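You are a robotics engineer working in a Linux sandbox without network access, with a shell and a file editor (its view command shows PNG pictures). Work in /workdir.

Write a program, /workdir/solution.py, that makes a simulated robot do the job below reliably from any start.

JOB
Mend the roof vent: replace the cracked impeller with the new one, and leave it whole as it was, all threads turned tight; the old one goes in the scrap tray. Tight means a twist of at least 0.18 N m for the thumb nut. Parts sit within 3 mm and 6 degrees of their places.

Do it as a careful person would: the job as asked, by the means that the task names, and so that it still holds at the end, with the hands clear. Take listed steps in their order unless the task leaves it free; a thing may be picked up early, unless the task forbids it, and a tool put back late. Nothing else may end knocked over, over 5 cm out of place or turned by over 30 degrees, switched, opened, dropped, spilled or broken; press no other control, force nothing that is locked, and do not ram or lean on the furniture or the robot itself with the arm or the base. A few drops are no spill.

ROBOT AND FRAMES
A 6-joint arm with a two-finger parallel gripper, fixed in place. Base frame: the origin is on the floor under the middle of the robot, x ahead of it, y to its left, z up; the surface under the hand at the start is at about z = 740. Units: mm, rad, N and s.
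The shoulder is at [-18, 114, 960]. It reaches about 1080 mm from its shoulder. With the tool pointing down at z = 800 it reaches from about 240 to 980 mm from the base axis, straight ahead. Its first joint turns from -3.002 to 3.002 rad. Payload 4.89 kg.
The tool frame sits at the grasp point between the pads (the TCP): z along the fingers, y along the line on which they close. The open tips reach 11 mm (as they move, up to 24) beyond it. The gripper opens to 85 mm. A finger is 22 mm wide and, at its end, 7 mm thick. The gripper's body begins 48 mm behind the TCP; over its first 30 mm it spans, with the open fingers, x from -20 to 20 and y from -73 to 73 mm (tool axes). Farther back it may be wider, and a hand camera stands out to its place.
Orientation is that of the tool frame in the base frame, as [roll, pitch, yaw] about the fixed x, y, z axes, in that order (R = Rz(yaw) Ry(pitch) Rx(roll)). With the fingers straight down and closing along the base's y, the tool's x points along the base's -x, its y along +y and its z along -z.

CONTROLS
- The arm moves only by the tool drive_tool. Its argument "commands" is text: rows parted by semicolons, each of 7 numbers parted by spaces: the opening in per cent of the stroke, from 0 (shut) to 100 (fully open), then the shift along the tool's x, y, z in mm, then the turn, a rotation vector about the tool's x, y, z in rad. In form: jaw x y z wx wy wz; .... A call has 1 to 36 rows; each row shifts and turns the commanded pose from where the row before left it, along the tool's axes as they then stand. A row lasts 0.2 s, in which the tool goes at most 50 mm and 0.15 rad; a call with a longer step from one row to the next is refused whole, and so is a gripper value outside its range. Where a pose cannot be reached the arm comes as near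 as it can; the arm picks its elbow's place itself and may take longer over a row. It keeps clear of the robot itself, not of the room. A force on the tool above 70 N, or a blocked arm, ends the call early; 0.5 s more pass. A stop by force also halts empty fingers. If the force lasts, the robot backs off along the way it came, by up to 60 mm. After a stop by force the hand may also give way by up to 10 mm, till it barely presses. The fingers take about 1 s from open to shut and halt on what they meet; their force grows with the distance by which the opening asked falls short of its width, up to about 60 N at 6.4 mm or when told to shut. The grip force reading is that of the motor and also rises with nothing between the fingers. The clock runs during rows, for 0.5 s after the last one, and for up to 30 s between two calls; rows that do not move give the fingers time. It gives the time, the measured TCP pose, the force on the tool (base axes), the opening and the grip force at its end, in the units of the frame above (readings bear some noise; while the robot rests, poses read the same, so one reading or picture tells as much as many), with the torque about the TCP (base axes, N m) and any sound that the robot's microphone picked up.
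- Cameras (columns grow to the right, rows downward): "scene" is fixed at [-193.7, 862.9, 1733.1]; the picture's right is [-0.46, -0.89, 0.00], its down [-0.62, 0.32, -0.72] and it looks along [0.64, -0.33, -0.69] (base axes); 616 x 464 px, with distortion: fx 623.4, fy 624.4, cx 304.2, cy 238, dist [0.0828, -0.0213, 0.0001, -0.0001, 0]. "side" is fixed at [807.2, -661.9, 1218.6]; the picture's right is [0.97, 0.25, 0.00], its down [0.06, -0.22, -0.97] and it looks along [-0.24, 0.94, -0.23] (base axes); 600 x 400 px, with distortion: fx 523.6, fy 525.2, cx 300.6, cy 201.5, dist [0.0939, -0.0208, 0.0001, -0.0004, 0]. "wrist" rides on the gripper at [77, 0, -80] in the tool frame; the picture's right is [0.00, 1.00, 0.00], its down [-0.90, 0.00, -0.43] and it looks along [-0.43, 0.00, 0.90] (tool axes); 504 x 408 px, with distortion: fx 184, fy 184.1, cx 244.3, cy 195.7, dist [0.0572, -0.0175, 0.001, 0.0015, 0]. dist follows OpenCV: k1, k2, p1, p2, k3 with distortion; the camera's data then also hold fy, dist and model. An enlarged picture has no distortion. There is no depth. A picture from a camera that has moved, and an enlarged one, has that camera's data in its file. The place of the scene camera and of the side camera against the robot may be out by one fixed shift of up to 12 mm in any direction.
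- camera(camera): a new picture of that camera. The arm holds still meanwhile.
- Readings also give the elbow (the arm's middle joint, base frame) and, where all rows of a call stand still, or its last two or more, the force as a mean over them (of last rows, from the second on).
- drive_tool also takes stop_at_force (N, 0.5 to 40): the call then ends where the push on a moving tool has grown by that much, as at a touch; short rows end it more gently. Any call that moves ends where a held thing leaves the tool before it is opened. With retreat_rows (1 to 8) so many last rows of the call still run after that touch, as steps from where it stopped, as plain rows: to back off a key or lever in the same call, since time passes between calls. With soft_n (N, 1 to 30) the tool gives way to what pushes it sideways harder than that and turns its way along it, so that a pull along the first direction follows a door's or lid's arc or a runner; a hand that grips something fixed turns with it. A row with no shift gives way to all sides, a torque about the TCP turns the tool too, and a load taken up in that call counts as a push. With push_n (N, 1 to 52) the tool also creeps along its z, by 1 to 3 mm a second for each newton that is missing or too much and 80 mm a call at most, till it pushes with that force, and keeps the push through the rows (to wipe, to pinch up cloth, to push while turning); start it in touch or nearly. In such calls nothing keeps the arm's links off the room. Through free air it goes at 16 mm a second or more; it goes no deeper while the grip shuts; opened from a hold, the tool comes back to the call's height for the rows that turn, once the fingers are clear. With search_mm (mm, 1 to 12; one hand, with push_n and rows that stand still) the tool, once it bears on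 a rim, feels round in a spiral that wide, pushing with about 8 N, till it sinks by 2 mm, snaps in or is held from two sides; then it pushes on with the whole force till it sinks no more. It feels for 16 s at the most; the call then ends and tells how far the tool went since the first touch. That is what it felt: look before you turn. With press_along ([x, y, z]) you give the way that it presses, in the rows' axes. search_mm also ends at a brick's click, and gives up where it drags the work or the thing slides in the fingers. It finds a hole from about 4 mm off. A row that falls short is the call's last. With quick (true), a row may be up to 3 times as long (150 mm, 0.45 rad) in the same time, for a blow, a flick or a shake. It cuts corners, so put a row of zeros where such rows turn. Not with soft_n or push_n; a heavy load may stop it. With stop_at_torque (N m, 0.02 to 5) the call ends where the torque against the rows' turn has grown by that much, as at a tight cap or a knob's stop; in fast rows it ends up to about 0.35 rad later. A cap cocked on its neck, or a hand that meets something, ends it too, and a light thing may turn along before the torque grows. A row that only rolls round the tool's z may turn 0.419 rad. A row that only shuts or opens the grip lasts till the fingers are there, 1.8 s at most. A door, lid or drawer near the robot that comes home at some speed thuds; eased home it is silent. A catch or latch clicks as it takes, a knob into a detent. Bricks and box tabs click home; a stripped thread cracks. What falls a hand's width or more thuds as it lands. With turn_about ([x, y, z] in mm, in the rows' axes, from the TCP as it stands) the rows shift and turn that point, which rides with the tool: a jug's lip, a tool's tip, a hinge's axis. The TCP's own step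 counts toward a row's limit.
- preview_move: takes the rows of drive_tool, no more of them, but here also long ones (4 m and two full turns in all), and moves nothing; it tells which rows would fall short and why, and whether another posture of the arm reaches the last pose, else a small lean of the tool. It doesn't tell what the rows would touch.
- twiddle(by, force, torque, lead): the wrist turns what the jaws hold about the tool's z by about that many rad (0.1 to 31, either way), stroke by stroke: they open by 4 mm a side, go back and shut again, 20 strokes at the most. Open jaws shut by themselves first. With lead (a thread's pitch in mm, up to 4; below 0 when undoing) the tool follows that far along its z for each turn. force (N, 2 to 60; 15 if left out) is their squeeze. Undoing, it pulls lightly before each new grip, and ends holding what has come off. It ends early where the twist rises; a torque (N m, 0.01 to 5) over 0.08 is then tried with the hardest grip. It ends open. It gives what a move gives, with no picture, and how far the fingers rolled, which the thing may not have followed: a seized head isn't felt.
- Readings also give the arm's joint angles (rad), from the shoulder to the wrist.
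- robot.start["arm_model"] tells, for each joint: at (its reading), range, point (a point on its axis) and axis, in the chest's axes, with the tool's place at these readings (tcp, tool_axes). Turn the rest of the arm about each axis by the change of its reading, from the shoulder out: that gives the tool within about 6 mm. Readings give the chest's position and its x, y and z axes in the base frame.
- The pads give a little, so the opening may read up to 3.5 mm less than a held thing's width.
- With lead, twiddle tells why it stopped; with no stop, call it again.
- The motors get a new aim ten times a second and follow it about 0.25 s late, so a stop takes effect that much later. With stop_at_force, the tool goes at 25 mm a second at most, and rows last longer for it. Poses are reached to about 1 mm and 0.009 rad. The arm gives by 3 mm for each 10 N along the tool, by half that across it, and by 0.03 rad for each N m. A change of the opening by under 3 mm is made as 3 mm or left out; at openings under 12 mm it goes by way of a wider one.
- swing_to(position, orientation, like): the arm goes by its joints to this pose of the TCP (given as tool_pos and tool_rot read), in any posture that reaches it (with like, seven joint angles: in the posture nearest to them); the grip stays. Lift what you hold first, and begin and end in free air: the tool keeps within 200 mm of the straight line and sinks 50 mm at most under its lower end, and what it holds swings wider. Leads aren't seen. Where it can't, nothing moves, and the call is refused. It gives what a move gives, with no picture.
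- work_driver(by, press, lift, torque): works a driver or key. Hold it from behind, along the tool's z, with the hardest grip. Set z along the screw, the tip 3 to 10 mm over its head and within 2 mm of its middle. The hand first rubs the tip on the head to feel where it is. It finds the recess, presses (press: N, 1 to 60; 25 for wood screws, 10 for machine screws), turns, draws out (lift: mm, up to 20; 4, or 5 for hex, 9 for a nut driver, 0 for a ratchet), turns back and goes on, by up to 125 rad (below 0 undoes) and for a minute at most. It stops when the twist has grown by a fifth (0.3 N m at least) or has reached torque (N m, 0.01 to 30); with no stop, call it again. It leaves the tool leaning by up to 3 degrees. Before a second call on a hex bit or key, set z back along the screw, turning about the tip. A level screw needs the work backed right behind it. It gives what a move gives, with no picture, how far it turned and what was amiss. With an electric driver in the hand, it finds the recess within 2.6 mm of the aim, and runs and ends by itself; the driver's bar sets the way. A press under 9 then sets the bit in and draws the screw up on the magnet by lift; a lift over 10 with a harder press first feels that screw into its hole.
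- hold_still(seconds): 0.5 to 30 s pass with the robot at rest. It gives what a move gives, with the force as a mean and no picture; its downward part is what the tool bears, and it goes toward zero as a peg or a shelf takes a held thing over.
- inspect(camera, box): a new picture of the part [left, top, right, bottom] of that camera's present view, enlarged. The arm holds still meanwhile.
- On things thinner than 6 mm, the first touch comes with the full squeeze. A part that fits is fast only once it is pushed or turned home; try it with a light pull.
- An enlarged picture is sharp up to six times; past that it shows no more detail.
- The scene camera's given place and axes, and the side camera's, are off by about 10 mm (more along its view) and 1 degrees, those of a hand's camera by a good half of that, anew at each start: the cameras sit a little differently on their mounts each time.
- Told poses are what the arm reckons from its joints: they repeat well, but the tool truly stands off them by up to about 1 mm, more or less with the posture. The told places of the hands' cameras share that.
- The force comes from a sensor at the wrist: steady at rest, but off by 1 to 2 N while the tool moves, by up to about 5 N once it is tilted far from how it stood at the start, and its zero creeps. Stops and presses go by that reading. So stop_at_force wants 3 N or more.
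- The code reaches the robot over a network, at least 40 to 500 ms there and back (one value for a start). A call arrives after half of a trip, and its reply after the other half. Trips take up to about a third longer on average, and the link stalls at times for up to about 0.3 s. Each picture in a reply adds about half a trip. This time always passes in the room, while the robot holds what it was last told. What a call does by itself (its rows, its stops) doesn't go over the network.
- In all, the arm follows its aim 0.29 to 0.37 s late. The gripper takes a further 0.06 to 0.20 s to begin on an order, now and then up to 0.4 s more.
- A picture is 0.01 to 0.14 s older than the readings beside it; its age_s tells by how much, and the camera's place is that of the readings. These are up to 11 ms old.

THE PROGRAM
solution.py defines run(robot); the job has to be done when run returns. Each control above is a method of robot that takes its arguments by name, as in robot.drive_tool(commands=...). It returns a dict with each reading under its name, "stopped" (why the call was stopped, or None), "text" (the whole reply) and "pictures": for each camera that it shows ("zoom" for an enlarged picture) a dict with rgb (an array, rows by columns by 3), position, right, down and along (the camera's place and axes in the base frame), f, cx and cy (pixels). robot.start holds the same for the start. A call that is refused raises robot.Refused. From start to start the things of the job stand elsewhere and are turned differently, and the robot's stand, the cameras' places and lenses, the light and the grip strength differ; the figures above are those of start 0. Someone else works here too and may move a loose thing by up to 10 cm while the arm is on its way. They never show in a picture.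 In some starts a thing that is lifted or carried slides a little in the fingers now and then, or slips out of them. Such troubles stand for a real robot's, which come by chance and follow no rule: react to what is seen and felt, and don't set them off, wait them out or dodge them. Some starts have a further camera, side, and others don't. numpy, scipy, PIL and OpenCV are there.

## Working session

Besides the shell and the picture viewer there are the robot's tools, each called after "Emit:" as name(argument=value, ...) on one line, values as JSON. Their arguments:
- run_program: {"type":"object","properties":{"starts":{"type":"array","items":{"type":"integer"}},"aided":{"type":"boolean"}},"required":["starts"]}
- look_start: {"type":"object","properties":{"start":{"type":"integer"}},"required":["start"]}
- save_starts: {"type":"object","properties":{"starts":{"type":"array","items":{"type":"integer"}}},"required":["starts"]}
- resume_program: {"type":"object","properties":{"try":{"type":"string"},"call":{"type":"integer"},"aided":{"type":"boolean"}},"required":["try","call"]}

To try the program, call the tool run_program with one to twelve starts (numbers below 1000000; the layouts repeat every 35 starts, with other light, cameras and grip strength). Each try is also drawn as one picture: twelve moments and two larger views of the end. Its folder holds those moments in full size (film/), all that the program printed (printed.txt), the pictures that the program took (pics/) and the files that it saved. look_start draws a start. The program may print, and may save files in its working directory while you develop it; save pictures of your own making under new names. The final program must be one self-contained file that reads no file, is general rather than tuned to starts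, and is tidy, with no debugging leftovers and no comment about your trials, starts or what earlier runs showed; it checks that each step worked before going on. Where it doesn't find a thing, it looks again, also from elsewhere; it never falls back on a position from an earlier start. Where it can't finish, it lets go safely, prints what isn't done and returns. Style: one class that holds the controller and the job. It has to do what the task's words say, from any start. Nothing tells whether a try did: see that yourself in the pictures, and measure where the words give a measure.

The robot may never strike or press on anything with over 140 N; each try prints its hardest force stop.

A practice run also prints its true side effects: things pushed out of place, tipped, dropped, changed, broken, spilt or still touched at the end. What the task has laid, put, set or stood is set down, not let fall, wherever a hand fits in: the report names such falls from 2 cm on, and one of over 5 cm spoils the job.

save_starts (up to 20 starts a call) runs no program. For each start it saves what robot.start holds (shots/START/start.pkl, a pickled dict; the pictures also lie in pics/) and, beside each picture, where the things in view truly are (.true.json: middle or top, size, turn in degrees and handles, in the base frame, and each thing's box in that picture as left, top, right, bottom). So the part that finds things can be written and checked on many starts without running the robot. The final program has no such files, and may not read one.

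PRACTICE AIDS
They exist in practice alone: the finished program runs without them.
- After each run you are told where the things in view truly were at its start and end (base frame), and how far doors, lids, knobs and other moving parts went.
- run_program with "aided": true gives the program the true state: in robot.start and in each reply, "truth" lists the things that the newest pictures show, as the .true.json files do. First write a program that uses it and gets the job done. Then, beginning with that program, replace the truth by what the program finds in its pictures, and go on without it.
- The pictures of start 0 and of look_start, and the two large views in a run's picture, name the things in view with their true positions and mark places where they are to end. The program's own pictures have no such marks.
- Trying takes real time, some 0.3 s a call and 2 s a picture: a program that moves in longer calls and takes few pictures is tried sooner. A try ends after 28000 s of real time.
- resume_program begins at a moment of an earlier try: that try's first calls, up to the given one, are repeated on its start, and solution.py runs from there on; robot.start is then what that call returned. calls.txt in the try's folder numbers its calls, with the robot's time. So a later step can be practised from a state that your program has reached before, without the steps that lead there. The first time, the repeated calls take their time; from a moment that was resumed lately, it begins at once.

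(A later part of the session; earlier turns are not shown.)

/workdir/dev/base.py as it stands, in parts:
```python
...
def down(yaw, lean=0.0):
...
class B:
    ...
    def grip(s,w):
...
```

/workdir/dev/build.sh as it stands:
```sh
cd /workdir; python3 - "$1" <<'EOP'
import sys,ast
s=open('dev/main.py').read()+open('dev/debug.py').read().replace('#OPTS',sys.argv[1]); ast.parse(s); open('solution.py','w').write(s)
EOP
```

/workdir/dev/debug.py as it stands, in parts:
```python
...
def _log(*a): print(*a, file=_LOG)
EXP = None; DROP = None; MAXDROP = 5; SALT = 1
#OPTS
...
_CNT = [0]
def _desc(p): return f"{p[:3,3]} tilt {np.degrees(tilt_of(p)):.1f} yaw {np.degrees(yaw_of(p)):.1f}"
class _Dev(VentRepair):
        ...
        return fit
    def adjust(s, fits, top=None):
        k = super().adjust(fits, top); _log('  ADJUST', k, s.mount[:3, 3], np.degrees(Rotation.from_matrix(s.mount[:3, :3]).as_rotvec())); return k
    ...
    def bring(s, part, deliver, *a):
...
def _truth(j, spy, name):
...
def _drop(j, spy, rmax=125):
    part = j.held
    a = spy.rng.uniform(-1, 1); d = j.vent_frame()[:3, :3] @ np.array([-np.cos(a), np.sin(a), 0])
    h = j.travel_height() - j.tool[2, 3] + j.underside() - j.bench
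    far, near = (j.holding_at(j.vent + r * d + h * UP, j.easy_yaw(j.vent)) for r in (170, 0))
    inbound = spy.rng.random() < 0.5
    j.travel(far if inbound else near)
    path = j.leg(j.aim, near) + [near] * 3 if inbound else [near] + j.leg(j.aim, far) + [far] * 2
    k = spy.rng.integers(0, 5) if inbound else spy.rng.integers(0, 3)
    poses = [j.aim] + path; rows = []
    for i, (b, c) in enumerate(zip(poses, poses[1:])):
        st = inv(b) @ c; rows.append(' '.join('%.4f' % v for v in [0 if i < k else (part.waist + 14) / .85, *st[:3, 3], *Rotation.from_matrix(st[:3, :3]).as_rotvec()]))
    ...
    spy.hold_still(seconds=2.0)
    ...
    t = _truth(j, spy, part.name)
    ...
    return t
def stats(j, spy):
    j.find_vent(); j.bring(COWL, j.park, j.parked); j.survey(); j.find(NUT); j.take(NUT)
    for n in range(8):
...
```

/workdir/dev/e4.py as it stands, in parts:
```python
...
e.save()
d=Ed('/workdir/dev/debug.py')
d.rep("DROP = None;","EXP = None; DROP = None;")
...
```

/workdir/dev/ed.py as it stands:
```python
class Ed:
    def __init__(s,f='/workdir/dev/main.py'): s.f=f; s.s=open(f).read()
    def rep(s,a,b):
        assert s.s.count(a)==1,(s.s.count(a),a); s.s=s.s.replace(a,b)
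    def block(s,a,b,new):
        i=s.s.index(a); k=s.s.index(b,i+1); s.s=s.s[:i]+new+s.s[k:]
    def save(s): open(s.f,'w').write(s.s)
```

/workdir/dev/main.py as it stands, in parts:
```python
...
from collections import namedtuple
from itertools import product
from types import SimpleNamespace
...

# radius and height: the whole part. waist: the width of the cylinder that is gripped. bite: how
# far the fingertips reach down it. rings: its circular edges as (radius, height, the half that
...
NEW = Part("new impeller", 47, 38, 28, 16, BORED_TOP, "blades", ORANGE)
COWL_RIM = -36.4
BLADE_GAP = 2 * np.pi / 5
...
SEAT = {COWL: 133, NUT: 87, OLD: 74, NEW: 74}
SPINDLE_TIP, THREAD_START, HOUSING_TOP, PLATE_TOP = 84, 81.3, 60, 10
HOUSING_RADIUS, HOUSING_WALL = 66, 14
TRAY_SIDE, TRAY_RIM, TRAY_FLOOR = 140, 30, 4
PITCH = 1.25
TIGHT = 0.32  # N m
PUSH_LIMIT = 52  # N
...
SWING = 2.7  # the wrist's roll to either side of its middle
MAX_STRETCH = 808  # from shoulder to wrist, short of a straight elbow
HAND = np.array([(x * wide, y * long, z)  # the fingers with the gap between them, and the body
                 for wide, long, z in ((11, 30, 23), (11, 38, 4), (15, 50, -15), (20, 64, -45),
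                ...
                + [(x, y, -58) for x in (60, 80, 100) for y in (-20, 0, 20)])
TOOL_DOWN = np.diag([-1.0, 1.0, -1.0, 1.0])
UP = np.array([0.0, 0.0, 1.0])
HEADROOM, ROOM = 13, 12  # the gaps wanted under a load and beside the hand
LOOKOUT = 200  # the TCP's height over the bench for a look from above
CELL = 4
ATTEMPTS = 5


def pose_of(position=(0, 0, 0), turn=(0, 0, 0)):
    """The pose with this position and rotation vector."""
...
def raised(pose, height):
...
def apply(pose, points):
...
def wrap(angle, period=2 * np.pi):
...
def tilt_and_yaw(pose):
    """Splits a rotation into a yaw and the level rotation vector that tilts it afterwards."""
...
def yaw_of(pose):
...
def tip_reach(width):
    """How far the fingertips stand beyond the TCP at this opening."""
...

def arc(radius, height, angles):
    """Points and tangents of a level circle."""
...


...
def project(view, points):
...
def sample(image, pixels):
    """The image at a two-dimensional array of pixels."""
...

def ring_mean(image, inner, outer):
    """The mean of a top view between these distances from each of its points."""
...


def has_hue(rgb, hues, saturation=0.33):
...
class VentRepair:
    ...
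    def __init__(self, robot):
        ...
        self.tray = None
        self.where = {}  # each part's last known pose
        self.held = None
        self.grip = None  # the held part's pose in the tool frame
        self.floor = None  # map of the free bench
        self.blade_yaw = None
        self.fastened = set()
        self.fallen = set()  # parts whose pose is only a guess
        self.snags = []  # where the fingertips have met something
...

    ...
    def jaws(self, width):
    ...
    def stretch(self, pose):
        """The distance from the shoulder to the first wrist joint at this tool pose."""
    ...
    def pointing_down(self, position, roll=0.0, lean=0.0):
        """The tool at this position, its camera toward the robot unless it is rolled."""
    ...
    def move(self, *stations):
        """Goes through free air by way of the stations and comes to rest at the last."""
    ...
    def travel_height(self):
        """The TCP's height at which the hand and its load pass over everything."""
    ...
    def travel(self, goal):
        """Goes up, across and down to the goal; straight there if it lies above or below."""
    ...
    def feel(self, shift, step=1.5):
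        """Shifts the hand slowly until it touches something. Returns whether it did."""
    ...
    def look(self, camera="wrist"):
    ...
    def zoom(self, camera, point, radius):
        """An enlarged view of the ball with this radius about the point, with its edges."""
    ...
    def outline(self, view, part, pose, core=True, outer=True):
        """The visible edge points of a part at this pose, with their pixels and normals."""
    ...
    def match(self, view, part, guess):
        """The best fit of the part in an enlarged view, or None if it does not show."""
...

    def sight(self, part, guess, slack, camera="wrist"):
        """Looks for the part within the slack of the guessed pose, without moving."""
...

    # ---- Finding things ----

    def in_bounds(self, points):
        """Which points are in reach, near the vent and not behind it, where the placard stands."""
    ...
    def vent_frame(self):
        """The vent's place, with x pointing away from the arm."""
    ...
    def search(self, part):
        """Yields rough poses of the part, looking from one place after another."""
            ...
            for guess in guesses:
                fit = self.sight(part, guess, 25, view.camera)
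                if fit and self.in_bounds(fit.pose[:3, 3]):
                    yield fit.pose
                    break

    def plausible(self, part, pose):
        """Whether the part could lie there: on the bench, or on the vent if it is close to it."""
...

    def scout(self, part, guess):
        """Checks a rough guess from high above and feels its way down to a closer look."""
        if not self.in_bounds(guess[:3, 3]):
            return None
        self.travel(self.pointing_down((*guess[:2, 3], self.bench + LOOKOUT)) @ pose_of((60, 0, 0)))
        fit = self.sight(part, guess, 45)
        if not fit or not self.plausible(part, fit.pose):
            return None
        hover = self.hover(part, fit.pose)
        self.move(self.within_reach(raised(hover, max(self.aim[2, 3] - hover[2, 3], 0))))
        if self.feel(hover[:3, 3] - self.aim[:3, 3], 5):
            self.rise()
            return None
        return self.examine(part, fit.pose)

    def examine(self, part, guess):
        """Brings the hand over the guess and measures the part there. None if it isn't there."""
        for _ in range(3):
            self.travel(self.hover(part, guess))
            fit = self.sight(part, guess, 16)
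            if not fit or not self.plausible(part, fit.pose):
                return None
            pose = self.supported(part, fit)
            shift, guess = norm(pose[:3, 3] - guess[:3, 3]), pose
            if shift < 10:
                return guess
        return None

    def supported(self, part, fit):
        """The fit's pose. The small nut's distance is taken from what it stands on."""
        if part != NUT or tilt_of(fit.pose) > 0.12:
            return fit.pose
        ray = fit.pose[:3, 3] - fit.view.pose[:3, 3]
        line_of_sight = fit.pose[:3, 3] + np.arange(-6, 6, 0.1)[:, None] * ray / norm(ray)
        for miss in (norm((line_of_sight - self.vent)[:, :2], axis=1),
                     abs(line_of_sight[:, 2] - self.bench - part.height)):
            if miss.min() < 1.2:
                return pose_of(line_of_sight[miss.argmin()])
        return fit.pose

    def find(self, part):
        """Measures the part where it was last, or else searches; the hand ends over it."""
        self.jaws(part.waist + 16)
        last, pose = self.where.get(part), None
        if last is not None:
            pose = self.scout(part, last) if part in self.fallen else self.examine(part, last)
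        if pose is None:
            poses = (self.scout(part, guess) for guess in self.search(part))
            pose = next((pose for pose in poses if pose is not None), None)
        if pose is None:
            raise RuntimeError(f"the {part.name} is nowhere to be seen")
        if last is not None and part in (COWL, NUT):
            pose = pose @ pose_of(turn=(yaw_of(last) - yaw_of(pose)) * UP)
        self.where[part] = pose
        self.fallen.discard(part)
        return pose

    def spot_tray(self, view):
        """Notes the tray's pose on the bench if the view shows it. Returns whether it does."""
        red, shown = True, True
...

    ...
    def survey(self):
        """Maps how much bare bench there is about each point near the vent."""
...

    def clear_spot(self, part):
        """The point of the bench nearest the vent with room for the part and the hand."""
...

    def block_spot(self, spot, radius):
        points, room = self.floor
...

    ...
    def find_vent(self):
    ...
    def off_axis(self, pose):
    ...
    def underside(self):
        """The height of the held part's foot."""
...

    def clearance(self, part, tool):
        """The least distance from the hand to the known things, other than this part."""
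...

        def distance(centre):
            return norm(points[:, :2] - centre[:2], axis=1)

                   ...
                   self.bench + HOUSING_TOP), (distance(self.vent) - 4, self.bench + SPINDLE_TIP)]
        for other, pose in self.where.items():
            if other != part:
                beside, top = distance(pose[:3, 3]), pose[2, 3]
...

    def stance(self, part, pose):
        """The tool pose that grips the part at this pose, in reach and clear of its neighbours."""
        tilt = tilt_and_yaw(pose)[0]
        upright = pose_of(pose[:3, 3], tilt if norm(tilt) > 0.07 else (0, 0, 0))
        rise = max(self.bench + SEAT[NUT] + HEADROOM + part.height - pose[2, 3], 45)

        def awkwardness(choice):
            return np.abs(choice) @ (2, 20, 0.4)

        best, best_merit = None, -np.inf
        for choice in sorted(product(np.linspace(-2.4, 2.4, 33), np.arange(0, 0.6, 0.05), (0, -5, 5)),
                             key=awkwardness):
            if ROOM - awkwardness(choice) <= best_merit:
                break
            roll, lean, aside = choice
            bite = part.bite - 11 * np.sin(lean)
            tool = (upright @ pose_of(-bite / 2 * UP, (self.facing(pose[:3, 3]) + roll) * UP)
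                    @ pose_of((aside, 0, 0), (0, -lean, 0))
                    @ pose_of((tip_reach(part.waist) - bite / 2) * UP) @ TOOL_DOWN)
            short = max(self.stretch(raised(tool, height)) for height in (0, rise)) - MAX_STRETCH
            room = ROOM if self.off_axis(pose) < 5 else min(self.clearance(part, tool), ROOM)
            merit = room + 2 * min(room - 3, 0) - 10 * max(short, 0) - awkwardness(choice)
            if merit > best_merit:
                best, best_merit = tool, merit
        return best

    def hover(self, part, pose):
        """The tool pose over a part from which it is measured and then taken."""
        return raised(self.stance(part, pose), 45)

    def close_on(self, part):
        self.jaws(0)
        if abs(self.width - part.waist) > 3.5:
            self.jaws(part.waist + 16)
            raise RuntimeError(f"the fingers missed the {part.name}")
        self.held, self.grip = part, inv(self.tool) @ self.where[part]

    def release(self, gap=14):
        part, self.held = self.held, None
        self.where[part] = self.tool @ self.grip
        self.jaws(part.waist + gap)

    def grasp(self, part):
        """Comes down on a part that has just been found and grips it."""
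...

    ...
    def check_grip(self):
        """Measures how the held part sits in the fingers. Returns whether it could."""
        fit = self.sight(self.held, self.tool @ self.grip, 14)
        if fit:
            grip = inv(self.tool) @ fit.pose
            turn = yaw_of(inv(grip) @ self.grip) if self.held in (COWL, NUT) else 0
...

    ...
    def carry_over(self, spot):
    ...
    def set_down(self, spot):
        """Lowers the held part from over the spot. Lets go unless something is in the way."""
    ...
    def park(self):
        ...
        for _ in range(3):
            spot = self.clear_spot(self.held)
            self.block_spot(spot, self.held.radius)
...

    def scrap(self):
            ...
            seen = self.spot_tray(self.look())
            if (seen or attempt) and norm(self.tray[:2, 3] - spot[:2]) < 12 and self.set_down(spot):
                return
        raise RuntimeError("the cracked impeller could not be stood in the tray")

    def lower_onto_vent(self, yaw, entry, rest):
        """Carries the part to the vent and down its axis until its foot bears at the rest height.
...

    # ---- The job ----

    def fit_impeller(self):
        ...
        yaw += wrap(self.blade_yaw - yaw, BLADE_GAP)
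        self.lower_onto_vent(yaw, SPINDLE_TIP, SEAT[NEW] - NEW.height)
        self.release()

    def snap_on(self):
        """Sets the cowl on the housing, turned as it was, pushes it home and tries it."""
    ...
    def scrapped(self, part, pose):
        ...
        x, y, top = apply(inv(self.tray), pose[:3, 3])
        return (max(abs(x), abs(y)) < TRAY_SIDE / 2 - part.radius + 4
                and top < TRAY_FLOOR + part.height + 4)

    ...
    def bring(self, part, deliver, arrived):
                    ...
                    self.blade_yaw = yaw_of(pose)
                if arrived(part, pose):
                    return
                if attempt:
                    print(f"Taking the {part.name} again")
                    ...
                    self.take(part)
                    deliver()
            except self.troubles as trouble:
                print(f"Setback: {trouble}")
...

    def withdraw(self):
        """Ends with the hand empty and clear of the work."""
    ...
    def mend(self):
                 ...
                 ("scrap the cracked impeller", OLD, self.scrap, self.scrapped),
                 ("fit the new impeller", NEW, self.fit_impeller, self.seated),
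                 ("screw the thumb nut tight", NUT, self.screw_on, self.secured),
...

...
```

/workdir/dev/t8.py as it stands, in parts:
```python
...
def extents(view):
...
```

```bash
cd /workdir/dev; cat > e11.py <<'EOF'
from ed import Ed
e=Ed()
e.block('# radius and height: the whole part.','COWL_RIM =','''# radius and height: the whole part. waist: its width where it is gripped. gape: the opening with
# which the fingers come down. bite: how far their tips reach down it. rings: its circular edges as
# (radius, height, the half that shows). skirt: what stands out below. hues: its colour in degrees,
# or None for dull and dark.
Part = namedtuple("Part", "name radius height waist gape bite rings skirt hues")
BORE = ((5.3, 0, "all"), (4.3, -1.1, "far"))
BORED_TOP = BORE + ((13, 0, "all"), (14, -1.1, "near"))
KNOB = ((13.1, 0, "all"), (14.9, -2.2, "far"), (14.9, -21.4, "near"))
ORANGE, BRASS, RED = (9, 30), (31, 65), (-20, 9)
COWL = Part("cowl", 74, 85, 30, 46, 19, KNOB, "rim", None)
OLD = Part("cracked impeller", 47, 38, 28, 44, 16, BORED_TOP, "blades", None)
NEW = Part("new impeller", 47, 38, 28, 44, 16, BORED_TOP, "blades", ORANGE)
NUT = Part("thumb nut", 14, 13, 28, 44, 11, BORED_TOP + ((14, -12.5, "near"),), None, BRASS)
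# The nut as it may lie after a fall. Its underside has no chamfer. On its edge, its frame sits in
# its middle, with y toward its top face.
UPTURNED_NUT = NUT._replace(rings=BORE + ((13.85, 0, "all"), (14, -12, "near")))
EDGEWISE_NUT = NUT._replace(waist=13, gape=25, bite=-4, rings=())
''')
e.rep('''TRAY_SIDE, TRAY_RIM, TRAY_FLOOR = 140, 30, 4
''','''TRAY_SIDE, TRAY_RIM, TRAY_FLOOR = 140, 30, 4
PLACARD_GAP, PLACARD_SLOPE = 105, 0.3  # it stands behind the vent and leans away
''')
e.block('HAND = np.array(','TOOL_DOWN =','')
e.rep('''CELL = 4
ATTEMPTS = 5
''','''CELL = 4
COMPASS = np.arange(32) * np.pi / 16
ATTEMPTS = 9
''')
e.rep('''def arc(radius, height, angles):''','''def hand_points(opening):
    """Points through the fingers, the gap between them, the gripper's body and its camera."""
    half = opening / 2
    sections = ((11, half + 8, 23), (11, half + 16, 4), (15, half + 28, -15), (20, 64, -45),
                (42, 45, -85), (45, 45, -160), (65, 65, -240))
    return np.array([(x * wide, y * long, z) for wide, long, z in sections
                     for x in np.linspace(-1, 1, 5) for y in np.linspace(-1, 1, 11)]
                    + [(x, y, -58) for x in (60, 80, 100) for y in (-20, 0, 20)])


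def arc(radius, height, angles):''')
e.rep('''def ring_mean(image, inner, outer):''','''def extents(pixels):
    """How far the pixels reach in each direction of the compass."""
    return (pixels @ np.array([np.cos(COMPASS), np.sin(COMPASS)])).max(0)


def ring_mean(image, inner, outer):''')
e.rep('''        self.where = {}  # each part's last known pose
''','''        self.where = {}  # each part's last known pose
        self.shape = {part: part for part in SEAT}  # each part as it lies
''')
e.rep('''        self.fastened = set()
''','''        self.placed = set()  # parts that the hand has put in their final places
''')
e.s=e.s.replace('self.fastened','self.placed')
# sight
e.block('    def sight(self, part','    # ---- Finding things','''    def close_up(self, part, guess, slack, camera="wrist"):
        """An enlarged view of all within the slack of the guessed pose, without moving."""
        return self.zoom(camera, apply(guess, -0.4 * part.height * UP), part.radius + slack)

    def sight(self, part, guess, slack):
        return self.recognise(self.close_up(part, guess, slack), part, guess)

    def recognise(self, view, part, guess):
        """The part's fit in the view; the nut's may be that of its underside."""
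        fit = self.match(view, part, guess)
        if part == NUT:
            upturned = self.match(view, UPTURNED_NUT, guess)
            if upturned and (not fit or upturned.quality > fit.quality + 0.05):
                return upturned
        return fit

    # ---- Fitting the nut's silhouette, however it lies ----

    @staticmethod
    def silhouette(view, guess):
        """The extents of the view's largest brass patch that may be the nut, or None."""
        brass = has_hue(cv2.blur(view.rgb, (3, 3)), BRASS, 0.5).astype(np.uint8)
        brass = cv2.morphologyEx(brass, cv2.MORPH_OPEN, np.ones((3, 3)))
        count, labels = cv2.connectedComponents(cv2.dilate(brass, np.ones((9, 9))))
        scale = view.f[0] / norm(guess[:3, 3] - view.pose[:3, 3])
        patches = [np.argwhere((labels == label) & (brass > 0))[:, ::-1] for label in range(1, count)]
        for patch in sorted(patches, key=len, reverse=True):
            reach = extents(patch)
            if 12 < (reach + np.roll(reach, len(COMPASS) // 2)).max() / scale < 48:
                return reach
        return None

    @staticmethod
    def cylinder(outlines, guess):
        """The nut's middle and axis from (view, extents) pairs. Some of it may be hidden."""
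        def misfit(values):
            points = apply(pose_of(values[:3], (*values[3:], 0)), rims)
            excess = np.concatenate([
                (extents(project(view, points)) - reach) * norm(guess - view.pose[:3, 3]) / view.f[0]
                for view, reach in outlines])
            return np.where(excess > 0, np.log1p(2 * abs(excess)) / 2, excess)

        rims = np.vstack([arc(NUT.radius, side * NUT.height / 2, COMPASS)[0] for side in (-1, 1)])
        tilts = [(0.1, 0.1), *arc(1.3, 0, COMPASS[::4])[0][:, :2]]
        best = min((least_squares(misfit, (*guess, *tilt), loss="soft_l1", f_scale=0.5,
                                  x_scale=(1, 1, 1, 0.1, 0.1)) for tilt in tilts),
                   key=lambda solution: solution.cost)
        axis = pose_of(turn=(*best.x[3:], 0))[:3, 2]
        return best.x[:3], axis * np.copysign(1, axis[2]), np.median(abs(best.fun))

''')
e.rep('''                fit = self.sight(part, guess, 25, view.camera)
                if fit and self.in_bounds(fit.pose[:3, 3]):
                    yield fit.pose
                    break
''','''                close_up = self.close_up(part, guess, 25, view.camera)
                fit = self.recognise(close_up, part, guess)
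                if fit and self.in_bounds(fit.pose[:3, 3]):
                    yield fit.pose
                elif part == NUT and self.silhouette(close_up, guess) is not None:
                    yield guess
''')
e.block('    def scout(self, part, guess):','    def supported(','''    def scout(self, part, guess):
        """Checks a rough guess from high above and feels its way down to a closer look."""
        if not self.in_bounds(guess[:3, 3]):
            return None
        self.travel(self.pointing_down((*guess[:2, 3], self.bench + LOOKOUT)) @ pose_of((60, 0, 0)))
        view, pose = self.close_up(part, guess, 45), None
        fit = self.recognise(view, part, guess)
        if fit and self.plausible(part, fit.pose) and self.descend(part, fit.pose):
            pose = self.examine(part, fit.pose)
        if pose is None and part == NUT:
            pose = self.trace_nut(view, guess)
        return pose

    def descend(self, part, pose):
        """Feels its way down to hover over the part. Returns whether the way was free."""
        hover = self.hover(part, pose)
        self.travel(raised(hover, max(self.travel_height() - hover[2, 3], self.aim[2, 3] - hover[2, 3], 0)))
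        if self.feel(hover[:3, 3] - self.aim[:3, 3], 5):
            self.rise()
            return False
        return True

    def trace_nut(self, view, guess):
        """Measures the nut by its silhouettes, in this view and from three sides."""
        outlines = [(view, self.silhouette(view, guess))]
        if outlines[0][1] is None:
            return None
        middle = self.cylinder(outlines, guess[:3, 3])[0]
        guess = pose_of(view.pose[:3, 3] + (middle - view.pose[:3, 3])
                        * (self.bench + 35 - view.pose[2, 3]) / (middle - view.pose[:3, 3])[2])
        ahead, left, _ = apply(inv(self.vent_frame()), guess[:3, 3])
        station = apply(self.vent_frame(), np.array([min(ahead, PLACARD_GAP - 60), left, 130]))
        for roll in (-2, 0, 2):
            self.travel(self.pointing_down(station, roll))
            view = self.close_up(NUT, guess, 30)
            outlines.append((view, self.silhouette(view, guess)))
        outlines = [outline for outline in outlines if outline[1] is not None]
        middle, axis, misfit = self.cylinder(outlines, guess[:3, 3])
        if axis[2] > 0.75:
            shape, tilt = NUT, np.cross(UP, axis) * np.arccos(axis[2]) / norm(axis[:2])
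            pose = pose_of(middle + axis * NUT.height / 2, tilt)
        else:
            shape, axis = EDGEWISE_NUT, axis * np.copysign(1, axis @ self.where[NUT][:3, 1])
            pose = (pose_of(middle, np.arctan2(-axis[0], axis[1]) * UP)
                    @ pose_of(turn=(np.clip(axis[2], -0.44, 0.44), 0, 0)))
        if len(outlines) < 3 or misfit > 1.2 or not self.plausible(NUT, pose):
            return None
        self.shape[NUT] = shape
        self.jaws(shape.gape)
        return pose if self.descend(NUT, pose) else None

    def examine(self, part, guess):
        """Brings the hand over the guess and measures the part there. None if it isn't there."""
        for _ in range(3):
            self.travel(self.hover(part, guess))
            fit = self.sight(part, guess, 16)
            if not fit or not self.plausible(part, fit.pose) or part == NUT and fit.quality < 0.7:
                return None
            self.shape[part] = fit.model
            pose = self.supported(part, fit)
            shift, guess = norm(pose[:3, 3] - guess[:3, 3]), pose
            if shift < 10:
                return guess
        return None

''')
e.block('    def find(self, part):','    def spot_tray(','''    def find(self, part):
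        """Measures the part where it was last, or else searches; the hand ends over it."""
        self.jaws(part.gape)
        last, pose = self.where.get(part), None
        if last is not None and part not in self.fallen and self.shape[part] != EDGEWISE_NUT:
            pose = self.examine(part, last)
        guesses = chain([] if last is None else [last], self.search(part))
        while pose is None:
            self.shape[part], guess = part, next(guesses, None)
            if guess is None:
                raise RuntimeError(f"the {part.name} is nowhere to be seen")
            pose = self.scout(part, guess)
        if part == COWL:
            pose = pose @ pose_of(turn=(yaw_of(last) - yaw_of(pose)) * UP)
        self.where[part] = pose
        self.fallen.discard(part)
        return pose

''')
e.rep('from itertools import product','from itertools import chain, product')
e.block('    def clear_spot(self, part):','    def block_spot(','''    def clear_spots(self, part):
        """The points of the bench with room for the part and the hand, those by the vent first."""
        points, room = self.floor
        distance = norm((points - self.arm_axis)[..., :2], axis=2)
        free = (room >= part.radius + 12) & (distance > 380) & (distance < 860) & self.in_bounds(points)
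        if not free.any():
            raise RuntimeError(f"there is no room to put the {part.name} down")
        merit = np.minimum(room, part.radius + 45) - 0.05 * norm(points - self.vent, axis=2)
        return points[free][np.argsort(-merit[free])]

''')
e.rep('spot = self.clear_spot(self.held)','spot = self.clear_spots(self.held)[0]')
e.block('    def clearance(self, part, tool):','        def distance(centre)','''    def clearance(self, part, points):
        """The least distance from the hand's points to the known things, other than this part."""
''')
e.rep('''        for other, pose in self.where.items():
            if other != part:''','''        ahead, _, height = apply(inv(self.vent_frame()), points).T
        things.append((PLACARD_GAP + PLACARD_SLOPE * height - ahead, np.inf))
        for other, pose in self.where.items():
            if other != part:''')
e.block('    def stance(self, part, pose):','    def hover(','''    def stance(self, part, pose):
        """The tool pose that grips the part at this pose, in reach and clear of its neighbours."""
        shape, facing = self.shape[part], self.facing(pose[:3, 3])
        tilt, yaw = tilt_and_yaw(pose)
        upright = pose_of(pose[:3, 3], tilt if norm(tilt) > 0.07 else (0, 0, 0))
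        rise = max(self.bench + SEAT[NUT] + HEADROOM + part.height - pose[2, 3], 45)
        hand, rolls, leans = hand_points(shape.gape), np.linspace(-2.4, 2.4, 33), np.arange(0, 0.6, 0.05)
        if shape == EDGEWISE_NUT:
            rolls = [roll for roll in wrap(yaw - facing + np.array([0, np.pi])) if abs(roll) < SWING]
            leans = np.linspace(-0.4, 0.4, 9)

        def awkwardness(choice):
            return np.abs(choice) @ (2, 20, 0.4)

        best, best_merit = None, -np.inf
        for choice in sorted(product(rolls, leans, (0, -5, 5)), key=awkwardness):
            if ROOM - awkwardness(choice) <= best_merit:
                break
            roll, lean, aside = choice
            bite = shape.bite - 11 * abs(np.sin(lean))
            tool = (upright @ pose_of(-bite / 2 * UP, (facing + roll) * UP)
                    @ pose_of((aside, 0, 0), (0, -lean, 0))
                    @ pose_of((tip_reach(shape.waist) - bite / 2) * UP) @ TOOL_DOWN)
            short = max(self.stretch(raised(tool, height)) for height in (0, rise)) - MAX_STRETCH
            room = ROOM if self.off_axis(pose) < 5 else self.clearance(part, apply(tool, hand))
            merit = min(room, ROOM) + 2 * min(room - 3, 0) - 10 * max(short, 0) - awkwardness(choice)
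            if merit > best_merit:
                best, best_merit = tool, merit
        return best

''')
e.block('    def close_on(self, part):','    def grasp(','''    def close_on(self, part):
        self.jaws(0)
        if abs(self.width - self.shape[part].waist) > 3.5:
            self.jaws(self.shape[part].gape)
            raise RuntimeError(f"the fingers missed the {part.name}")
        self.held, self.grip = part, inv(self.tool) @ self.where[part]

    def release(self, gap=14):
        part, self.held = self.held, None
        self.where[part] = self.tool @ self.grip
        self.jaws(self.shape[part].waist + gap)

''')
e.rep('''        fit = self.sight(self.held, self.tool @ self.grip, 14)
        if fit:
''','''        shape, guess = self.shape[self.held], self.tool @ self.grip
        fit = shape.rings and self.match(self.close_up(shape, guess, 14), shape, guess)
        if fit:
''')
e.rep('''            if (seen or attempt) and norm(self.tray[:2, 3] - spot[:2]) < 12 and self.set_down(spot):
                return
''','''            if (seen or attempt) and norm(self.tray[:2, 3] - spot[:2]) < 12 and self.set_down(spot):
                self.placed.add(OLD)
                return
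''')
e.rep('''    # ---- The job ----
''','''    # ---- Righting a nut that has tumbled ----

    def roomy_place(self, tools, swing):
        """A bare spot, with a heading, about which the hand has room to take these poses."""
        hand = np.vstack([apply(tool, hand_points(NUT.gape)) for tool in tools])
        grid, room = self.floor
        for spot in self.clear_spots(NUT)[::15]:
            for roll in sorted(np.linspace(-swing, swing, 9), key=abs):
                place = pose_of(spot, (self.facing(spot) + roll) * UP)
                points = apply(place, hand)
                low = points[points[:, 2] < self.bench + NEW.height + ROOM]
                if (sample(room.astype(np.float32), (low - grid[0, 0])[None, :, :2] / CELL).min() > 4
                        and self.clearance(NUT, points) > ROOM
                        and max(self.stretch(raised(place @ tool, 90)) for tool in tools) < MAX_STRETCH):
                    return place
        raise RuntimeError("there is no room to turn the thumb nut over")

    def lay_down(self):
        """Lowers the nut, held askew, onto the bench, lets go and draws the fingers back."""
        if not self.feel(-30 * UP):
            raise RuntimeError("the thumb nut did not meet the bench")
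        self.release()
        self.move(self.aim @ pose_of(-40 * UP))
        self.fallen.add(NUT)

    def topple(self):
        """Leans the nut, held by its faces, past its balance so that it lies down face up."""
        side = np.copysign(1, self.grip[1, 1])
        tool = pose_of(30 * UP, (0.7 * side, 0, 0)) @ TOOL_DOWN @ pose_of(-self.grip[:3, 3])
        place = self.roomy_place([raised(tool, -15)], 0.9)
        self.travel(place @ tool)
        self.lay_down()
        self.where[NUT] = place @ pose_of((0, -10 * side, NUT.height))

    def stand_on_edge(self):
        """Stands the upturned nut on a free spot, takes it at a slant and swings it onto its edge."""
        slant = pose_of((-6, 0, 10), (0, 0.85, 0)) @ pose_of(tip_reach(NUT.waist) * UP) @ TOOL_DOWN
        swung = pose_of(15 * UP, (0, -1.4, 0)) @ pose_of(-NUT.height / 2 * UP) @ slant
        place = self.roomy_place([slant, swung], 1.6)
        self.carry_over(place[:3, 3])
        if not self.set_down(place[:3, 3]):
            raise RuntimeError("the thumb nut could not be stood on the bench")
        place[:2, 3] = self.where[NUT][:2, 3]
        self.jaws(NUT.gape)
        self.move(raised(self.aim, 30), raised(place @ slant, 25))
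        self.feel(-25 * UP, 3)
        self.close_on(NUT)
        self.move(raised(place @ slant, 20), raised(place @ swung, 15))
        self.lay_down()
        self.where[NUT] = place @ pose_of(NUT.radius * UP, -np.pi / 2 * UP)

    # ---- The job ----
''')
e.rep('''        self.lower_onto_vent(yaw, SPINDLE_TIP, SEAT[NEW] - NEW.height)
        self.release()
''','''        self.lower_onto_vent(yaw, SPINDLE_TIP, SEAT[NEW] - NEW.height)
        self.release()
        self.placed.add(NEW)
''')
e.rep('''        return (max(abs(x), abs(y)) < TRAY_SIDE / 2 - part.radius + 4
''','''        return (part in self.placed and max(abs(x), abs(y)) < TRAY_SIDE / 2 - part.radius + 4
''')
e.rep('NEW, self.fit_impeller, self.seated)','NEW, self.fit_impeller, self.secured)')
e.rep('''                if arrived(part, pose):
                    return
''','''                righting = {EDGEWISE_NUT: self.topple,
                            UPTURNED_NUT: self.stand_on_edge}.get(self.shape[part])
                if not righting and arrived(part, pose):
                    return
''')
e.rep('''                    deliver()
''','''                    (righting or deliver)()
''')
e.save()
EOF
python3 e11.py && python3 -c "import main" && awk 'length>100{print FILENAME": "FNR": "length}' main.py
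```

```text
main.py: 575: 102
main.py: 588: 101
main.py: 694: 108
main.py: 781: 101
main.py: 821: 104
main.py: 934: 105
main.py: 936: 101
main.py: 953: 101
main.py: 1008: 101
main.py: 1103: 104
main.py: 1175: 101
main.py: 1177: 105
main.py: 1199: 102
```

```bash
cd /workdir/dev; cat > e12.py <<'EOF'
from ed import Ed
e=Ed()
e.block('''        outlines = [(view, self.silhouette(view, guess))]''','''        outlines = [outline for''','''        reach = self.silhouette(view, guess)
        if reach is None:
            return None
        right, down, left, up = reach[::len(COMPASS) // 4]
        pixel = np.array([right - left, down - up]) / 2
        eye, ray = view.pose[:3, 3], view.pose[:3, :3] @ (*(pixel - view.centre) / view.f, 1)
        guess = pose_of(eye + ray * (self.bench + HOUSING_TOP / 2 - eye[2]) / ray[2])
        ahead, aside, _ = apply(inv(self.vent_frame()), guess[:3, 3])
        station = apply(self.vent_frame(), np.array([min(ahead, PLACARD_GAP - 60), aside, 130]))
        outlines = [(view, reach)]
        for roll in (-2, 0, 2):
            self.travel(self.pointing_down(station, roll))
            view = self.close_up(NUT, guess, 45)
            outlines.append((view, self.silhouette(view, guess)))
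''')
e.rep('''            if not fit or not self.plausible(part, fit.pose) or part == NUT and fit.quality < 0.7:
                return None
''','''            if not fit or not self.plausible(part, fit.pose):
                return None
            if part == NUT and self.off_axis(fit.pose) > 5 and fit.quality < 0.7:
                return None  # it may lie askew
''')
e.rep('''        self.travel(raised(hover, max(self.travel_height() - hover[2, 3], self.aim[2, 3] - hover[2, 3], 0)))
''','''        self.travel(raised(hover, max(self.aim[2, 3] - hover[2, 3], 0)))
''')
e.save()
e=Ed('/workdir/dev/debug.py')
e.rep('''    def adjust(s, fits, top=None):''','''    def cylinder(s, outlines, guess):
        r = super().cylinder(outlines, guess); _CNT[0] += 1; tr = s.robot.truth.get('thumb nut')
        _log(f"  CYL#{_CNT[0]} {s.robot.n} views {len(outlines)} mid {r[0] - s.vent} tilt {np.degrees(np.arccos(r[1][2])):.0f} misfit {r[2]:.2f}", tr and f"TRUE {tr['centre'] - s.vent} tilt {tr['tilt']}")
        vs = []
        for view, reach in outlines:
            v = {k: x for k, x in vars(view).items() if k not in ('tensor', 'rgb', 'field')}; v['png'] = cv2.imencode('.png', view.rgb)[1].tobytes(); vs.append((v, reach))
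        _pk.dump(dict(views=vs, guess=guess, result=r, truth=tr, vent=s.vent), open(f'c{_CNT[0]:03d}.pkl', 'wb'))
        return r
    def take(s, part):
        _log('  TAKE', part.name, {EDGEWISE_NUT: 'EDGE', UPTURNED_NUT: 'UPTURNED'}.get(s.shape[part], ''), _desc(s.where[part])); s.story.append({EDGEWISE_NUT: 'E', UPTURNED_NUT: 'U'}.get(s.shape[part], 'n')); return super().take(part)
    story = []
    def adjust(s, fits, top=None):''')
e.s=e.s[:e.s.index('def stats(')]+'''def rescue(j, spy):
    j.find_vent(); j.bring(COWL, j.park, j.parked)
    if PHASE == 2:
        j.bring(NUT, j.park, j.parked); j.bring(OLD, j.scrap, j.scrapped); j.bring(NEW, j.fit_impeller, j.secured)
    global print
    loud = print
    def quiet(*a, **k): _log('PRINT', *a); j.story.append('[' + ' '.join(map(str, a))[9:50] + ']' if 'Setback' in str(a[0]) else '')
    for n in range(MAXDROP):
        print = quiet
        j.survey(); j.find(NUT); j.take(NUT)
        print = loud
        t = _drop(j, spy); j.story.clear(); print = quiet
        try: j.bring(NUT, j.park, j.parked); ok = True
        except RuntimeError as e: ok = False
        print = loud
        t = _truth(j, spy, 'thumb nut')
        print('   ', ok, ''.join(j.story)[:200], t and t['tilt'])
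        if not ok: break
    j.withdraw()
'''
e.rep("EXP = None;","PHASE = 1; EXP = None;")
e.rep("k = spy.rng.integers(0, 5) if inbound else spy.rng.integers(0, 3)","k = spy.rng.integers(0, 4) if inbound else spy.rng.integers(1, 3)")
e.save()
EOF
python3 e12.py; grep -h "DROP" ../runs/024_*/printed.txt | sort -k5,6 | cut -d']' -f2 | sort; sh build.sh "EXP='rescue';MAXDROP=3"
```

```text
 DROP thumb nut in 0 -> r 161 z 7 tilt 0
 DROP thumb nut in 0 -> r 171 z 7 tilt 0
 DROP thumb nut in 2 -> r 117 z 14 tilt 90
 DROP thumb nut in 2 -> r 121 z 7 tilt 0
 DROP thumb nut in 2 -> r 158 z 7 tilt 0
 DROP thumb nut in 2 -> r 90 z 19 tilt 0
 DROP thumb nut in 3 -> r 142 z 13 tilt 90
 DROP thumb nut in 4 -> r 39 z 53 tilt 135
 DROP thumb nut out 0 -> r 1 z 87 tilt 0
 DROP thumb nut out 0 -> r 1 z 88 tilt 0
 DROP thumb nut out 0 -> r 1 z 88 tilt 0
 DROP thumb nut out 0 -> r 37 z 49 tilt 113
 DROP thumb nut out 1 -> None
 DROP thumb nut out 1 -> r 34 z 31 tilt 90
 DROP thumb nut out 1 -> r 37 z 49 tilt 110
 DROP thumb nut out 1 -> r 39 z 48 tilt 110
 DROP thumb nut out 1 -> r 40 z 30 tilt 90
 DROP thumb nut out 1 -> r 44 z 50 tilt 76
```

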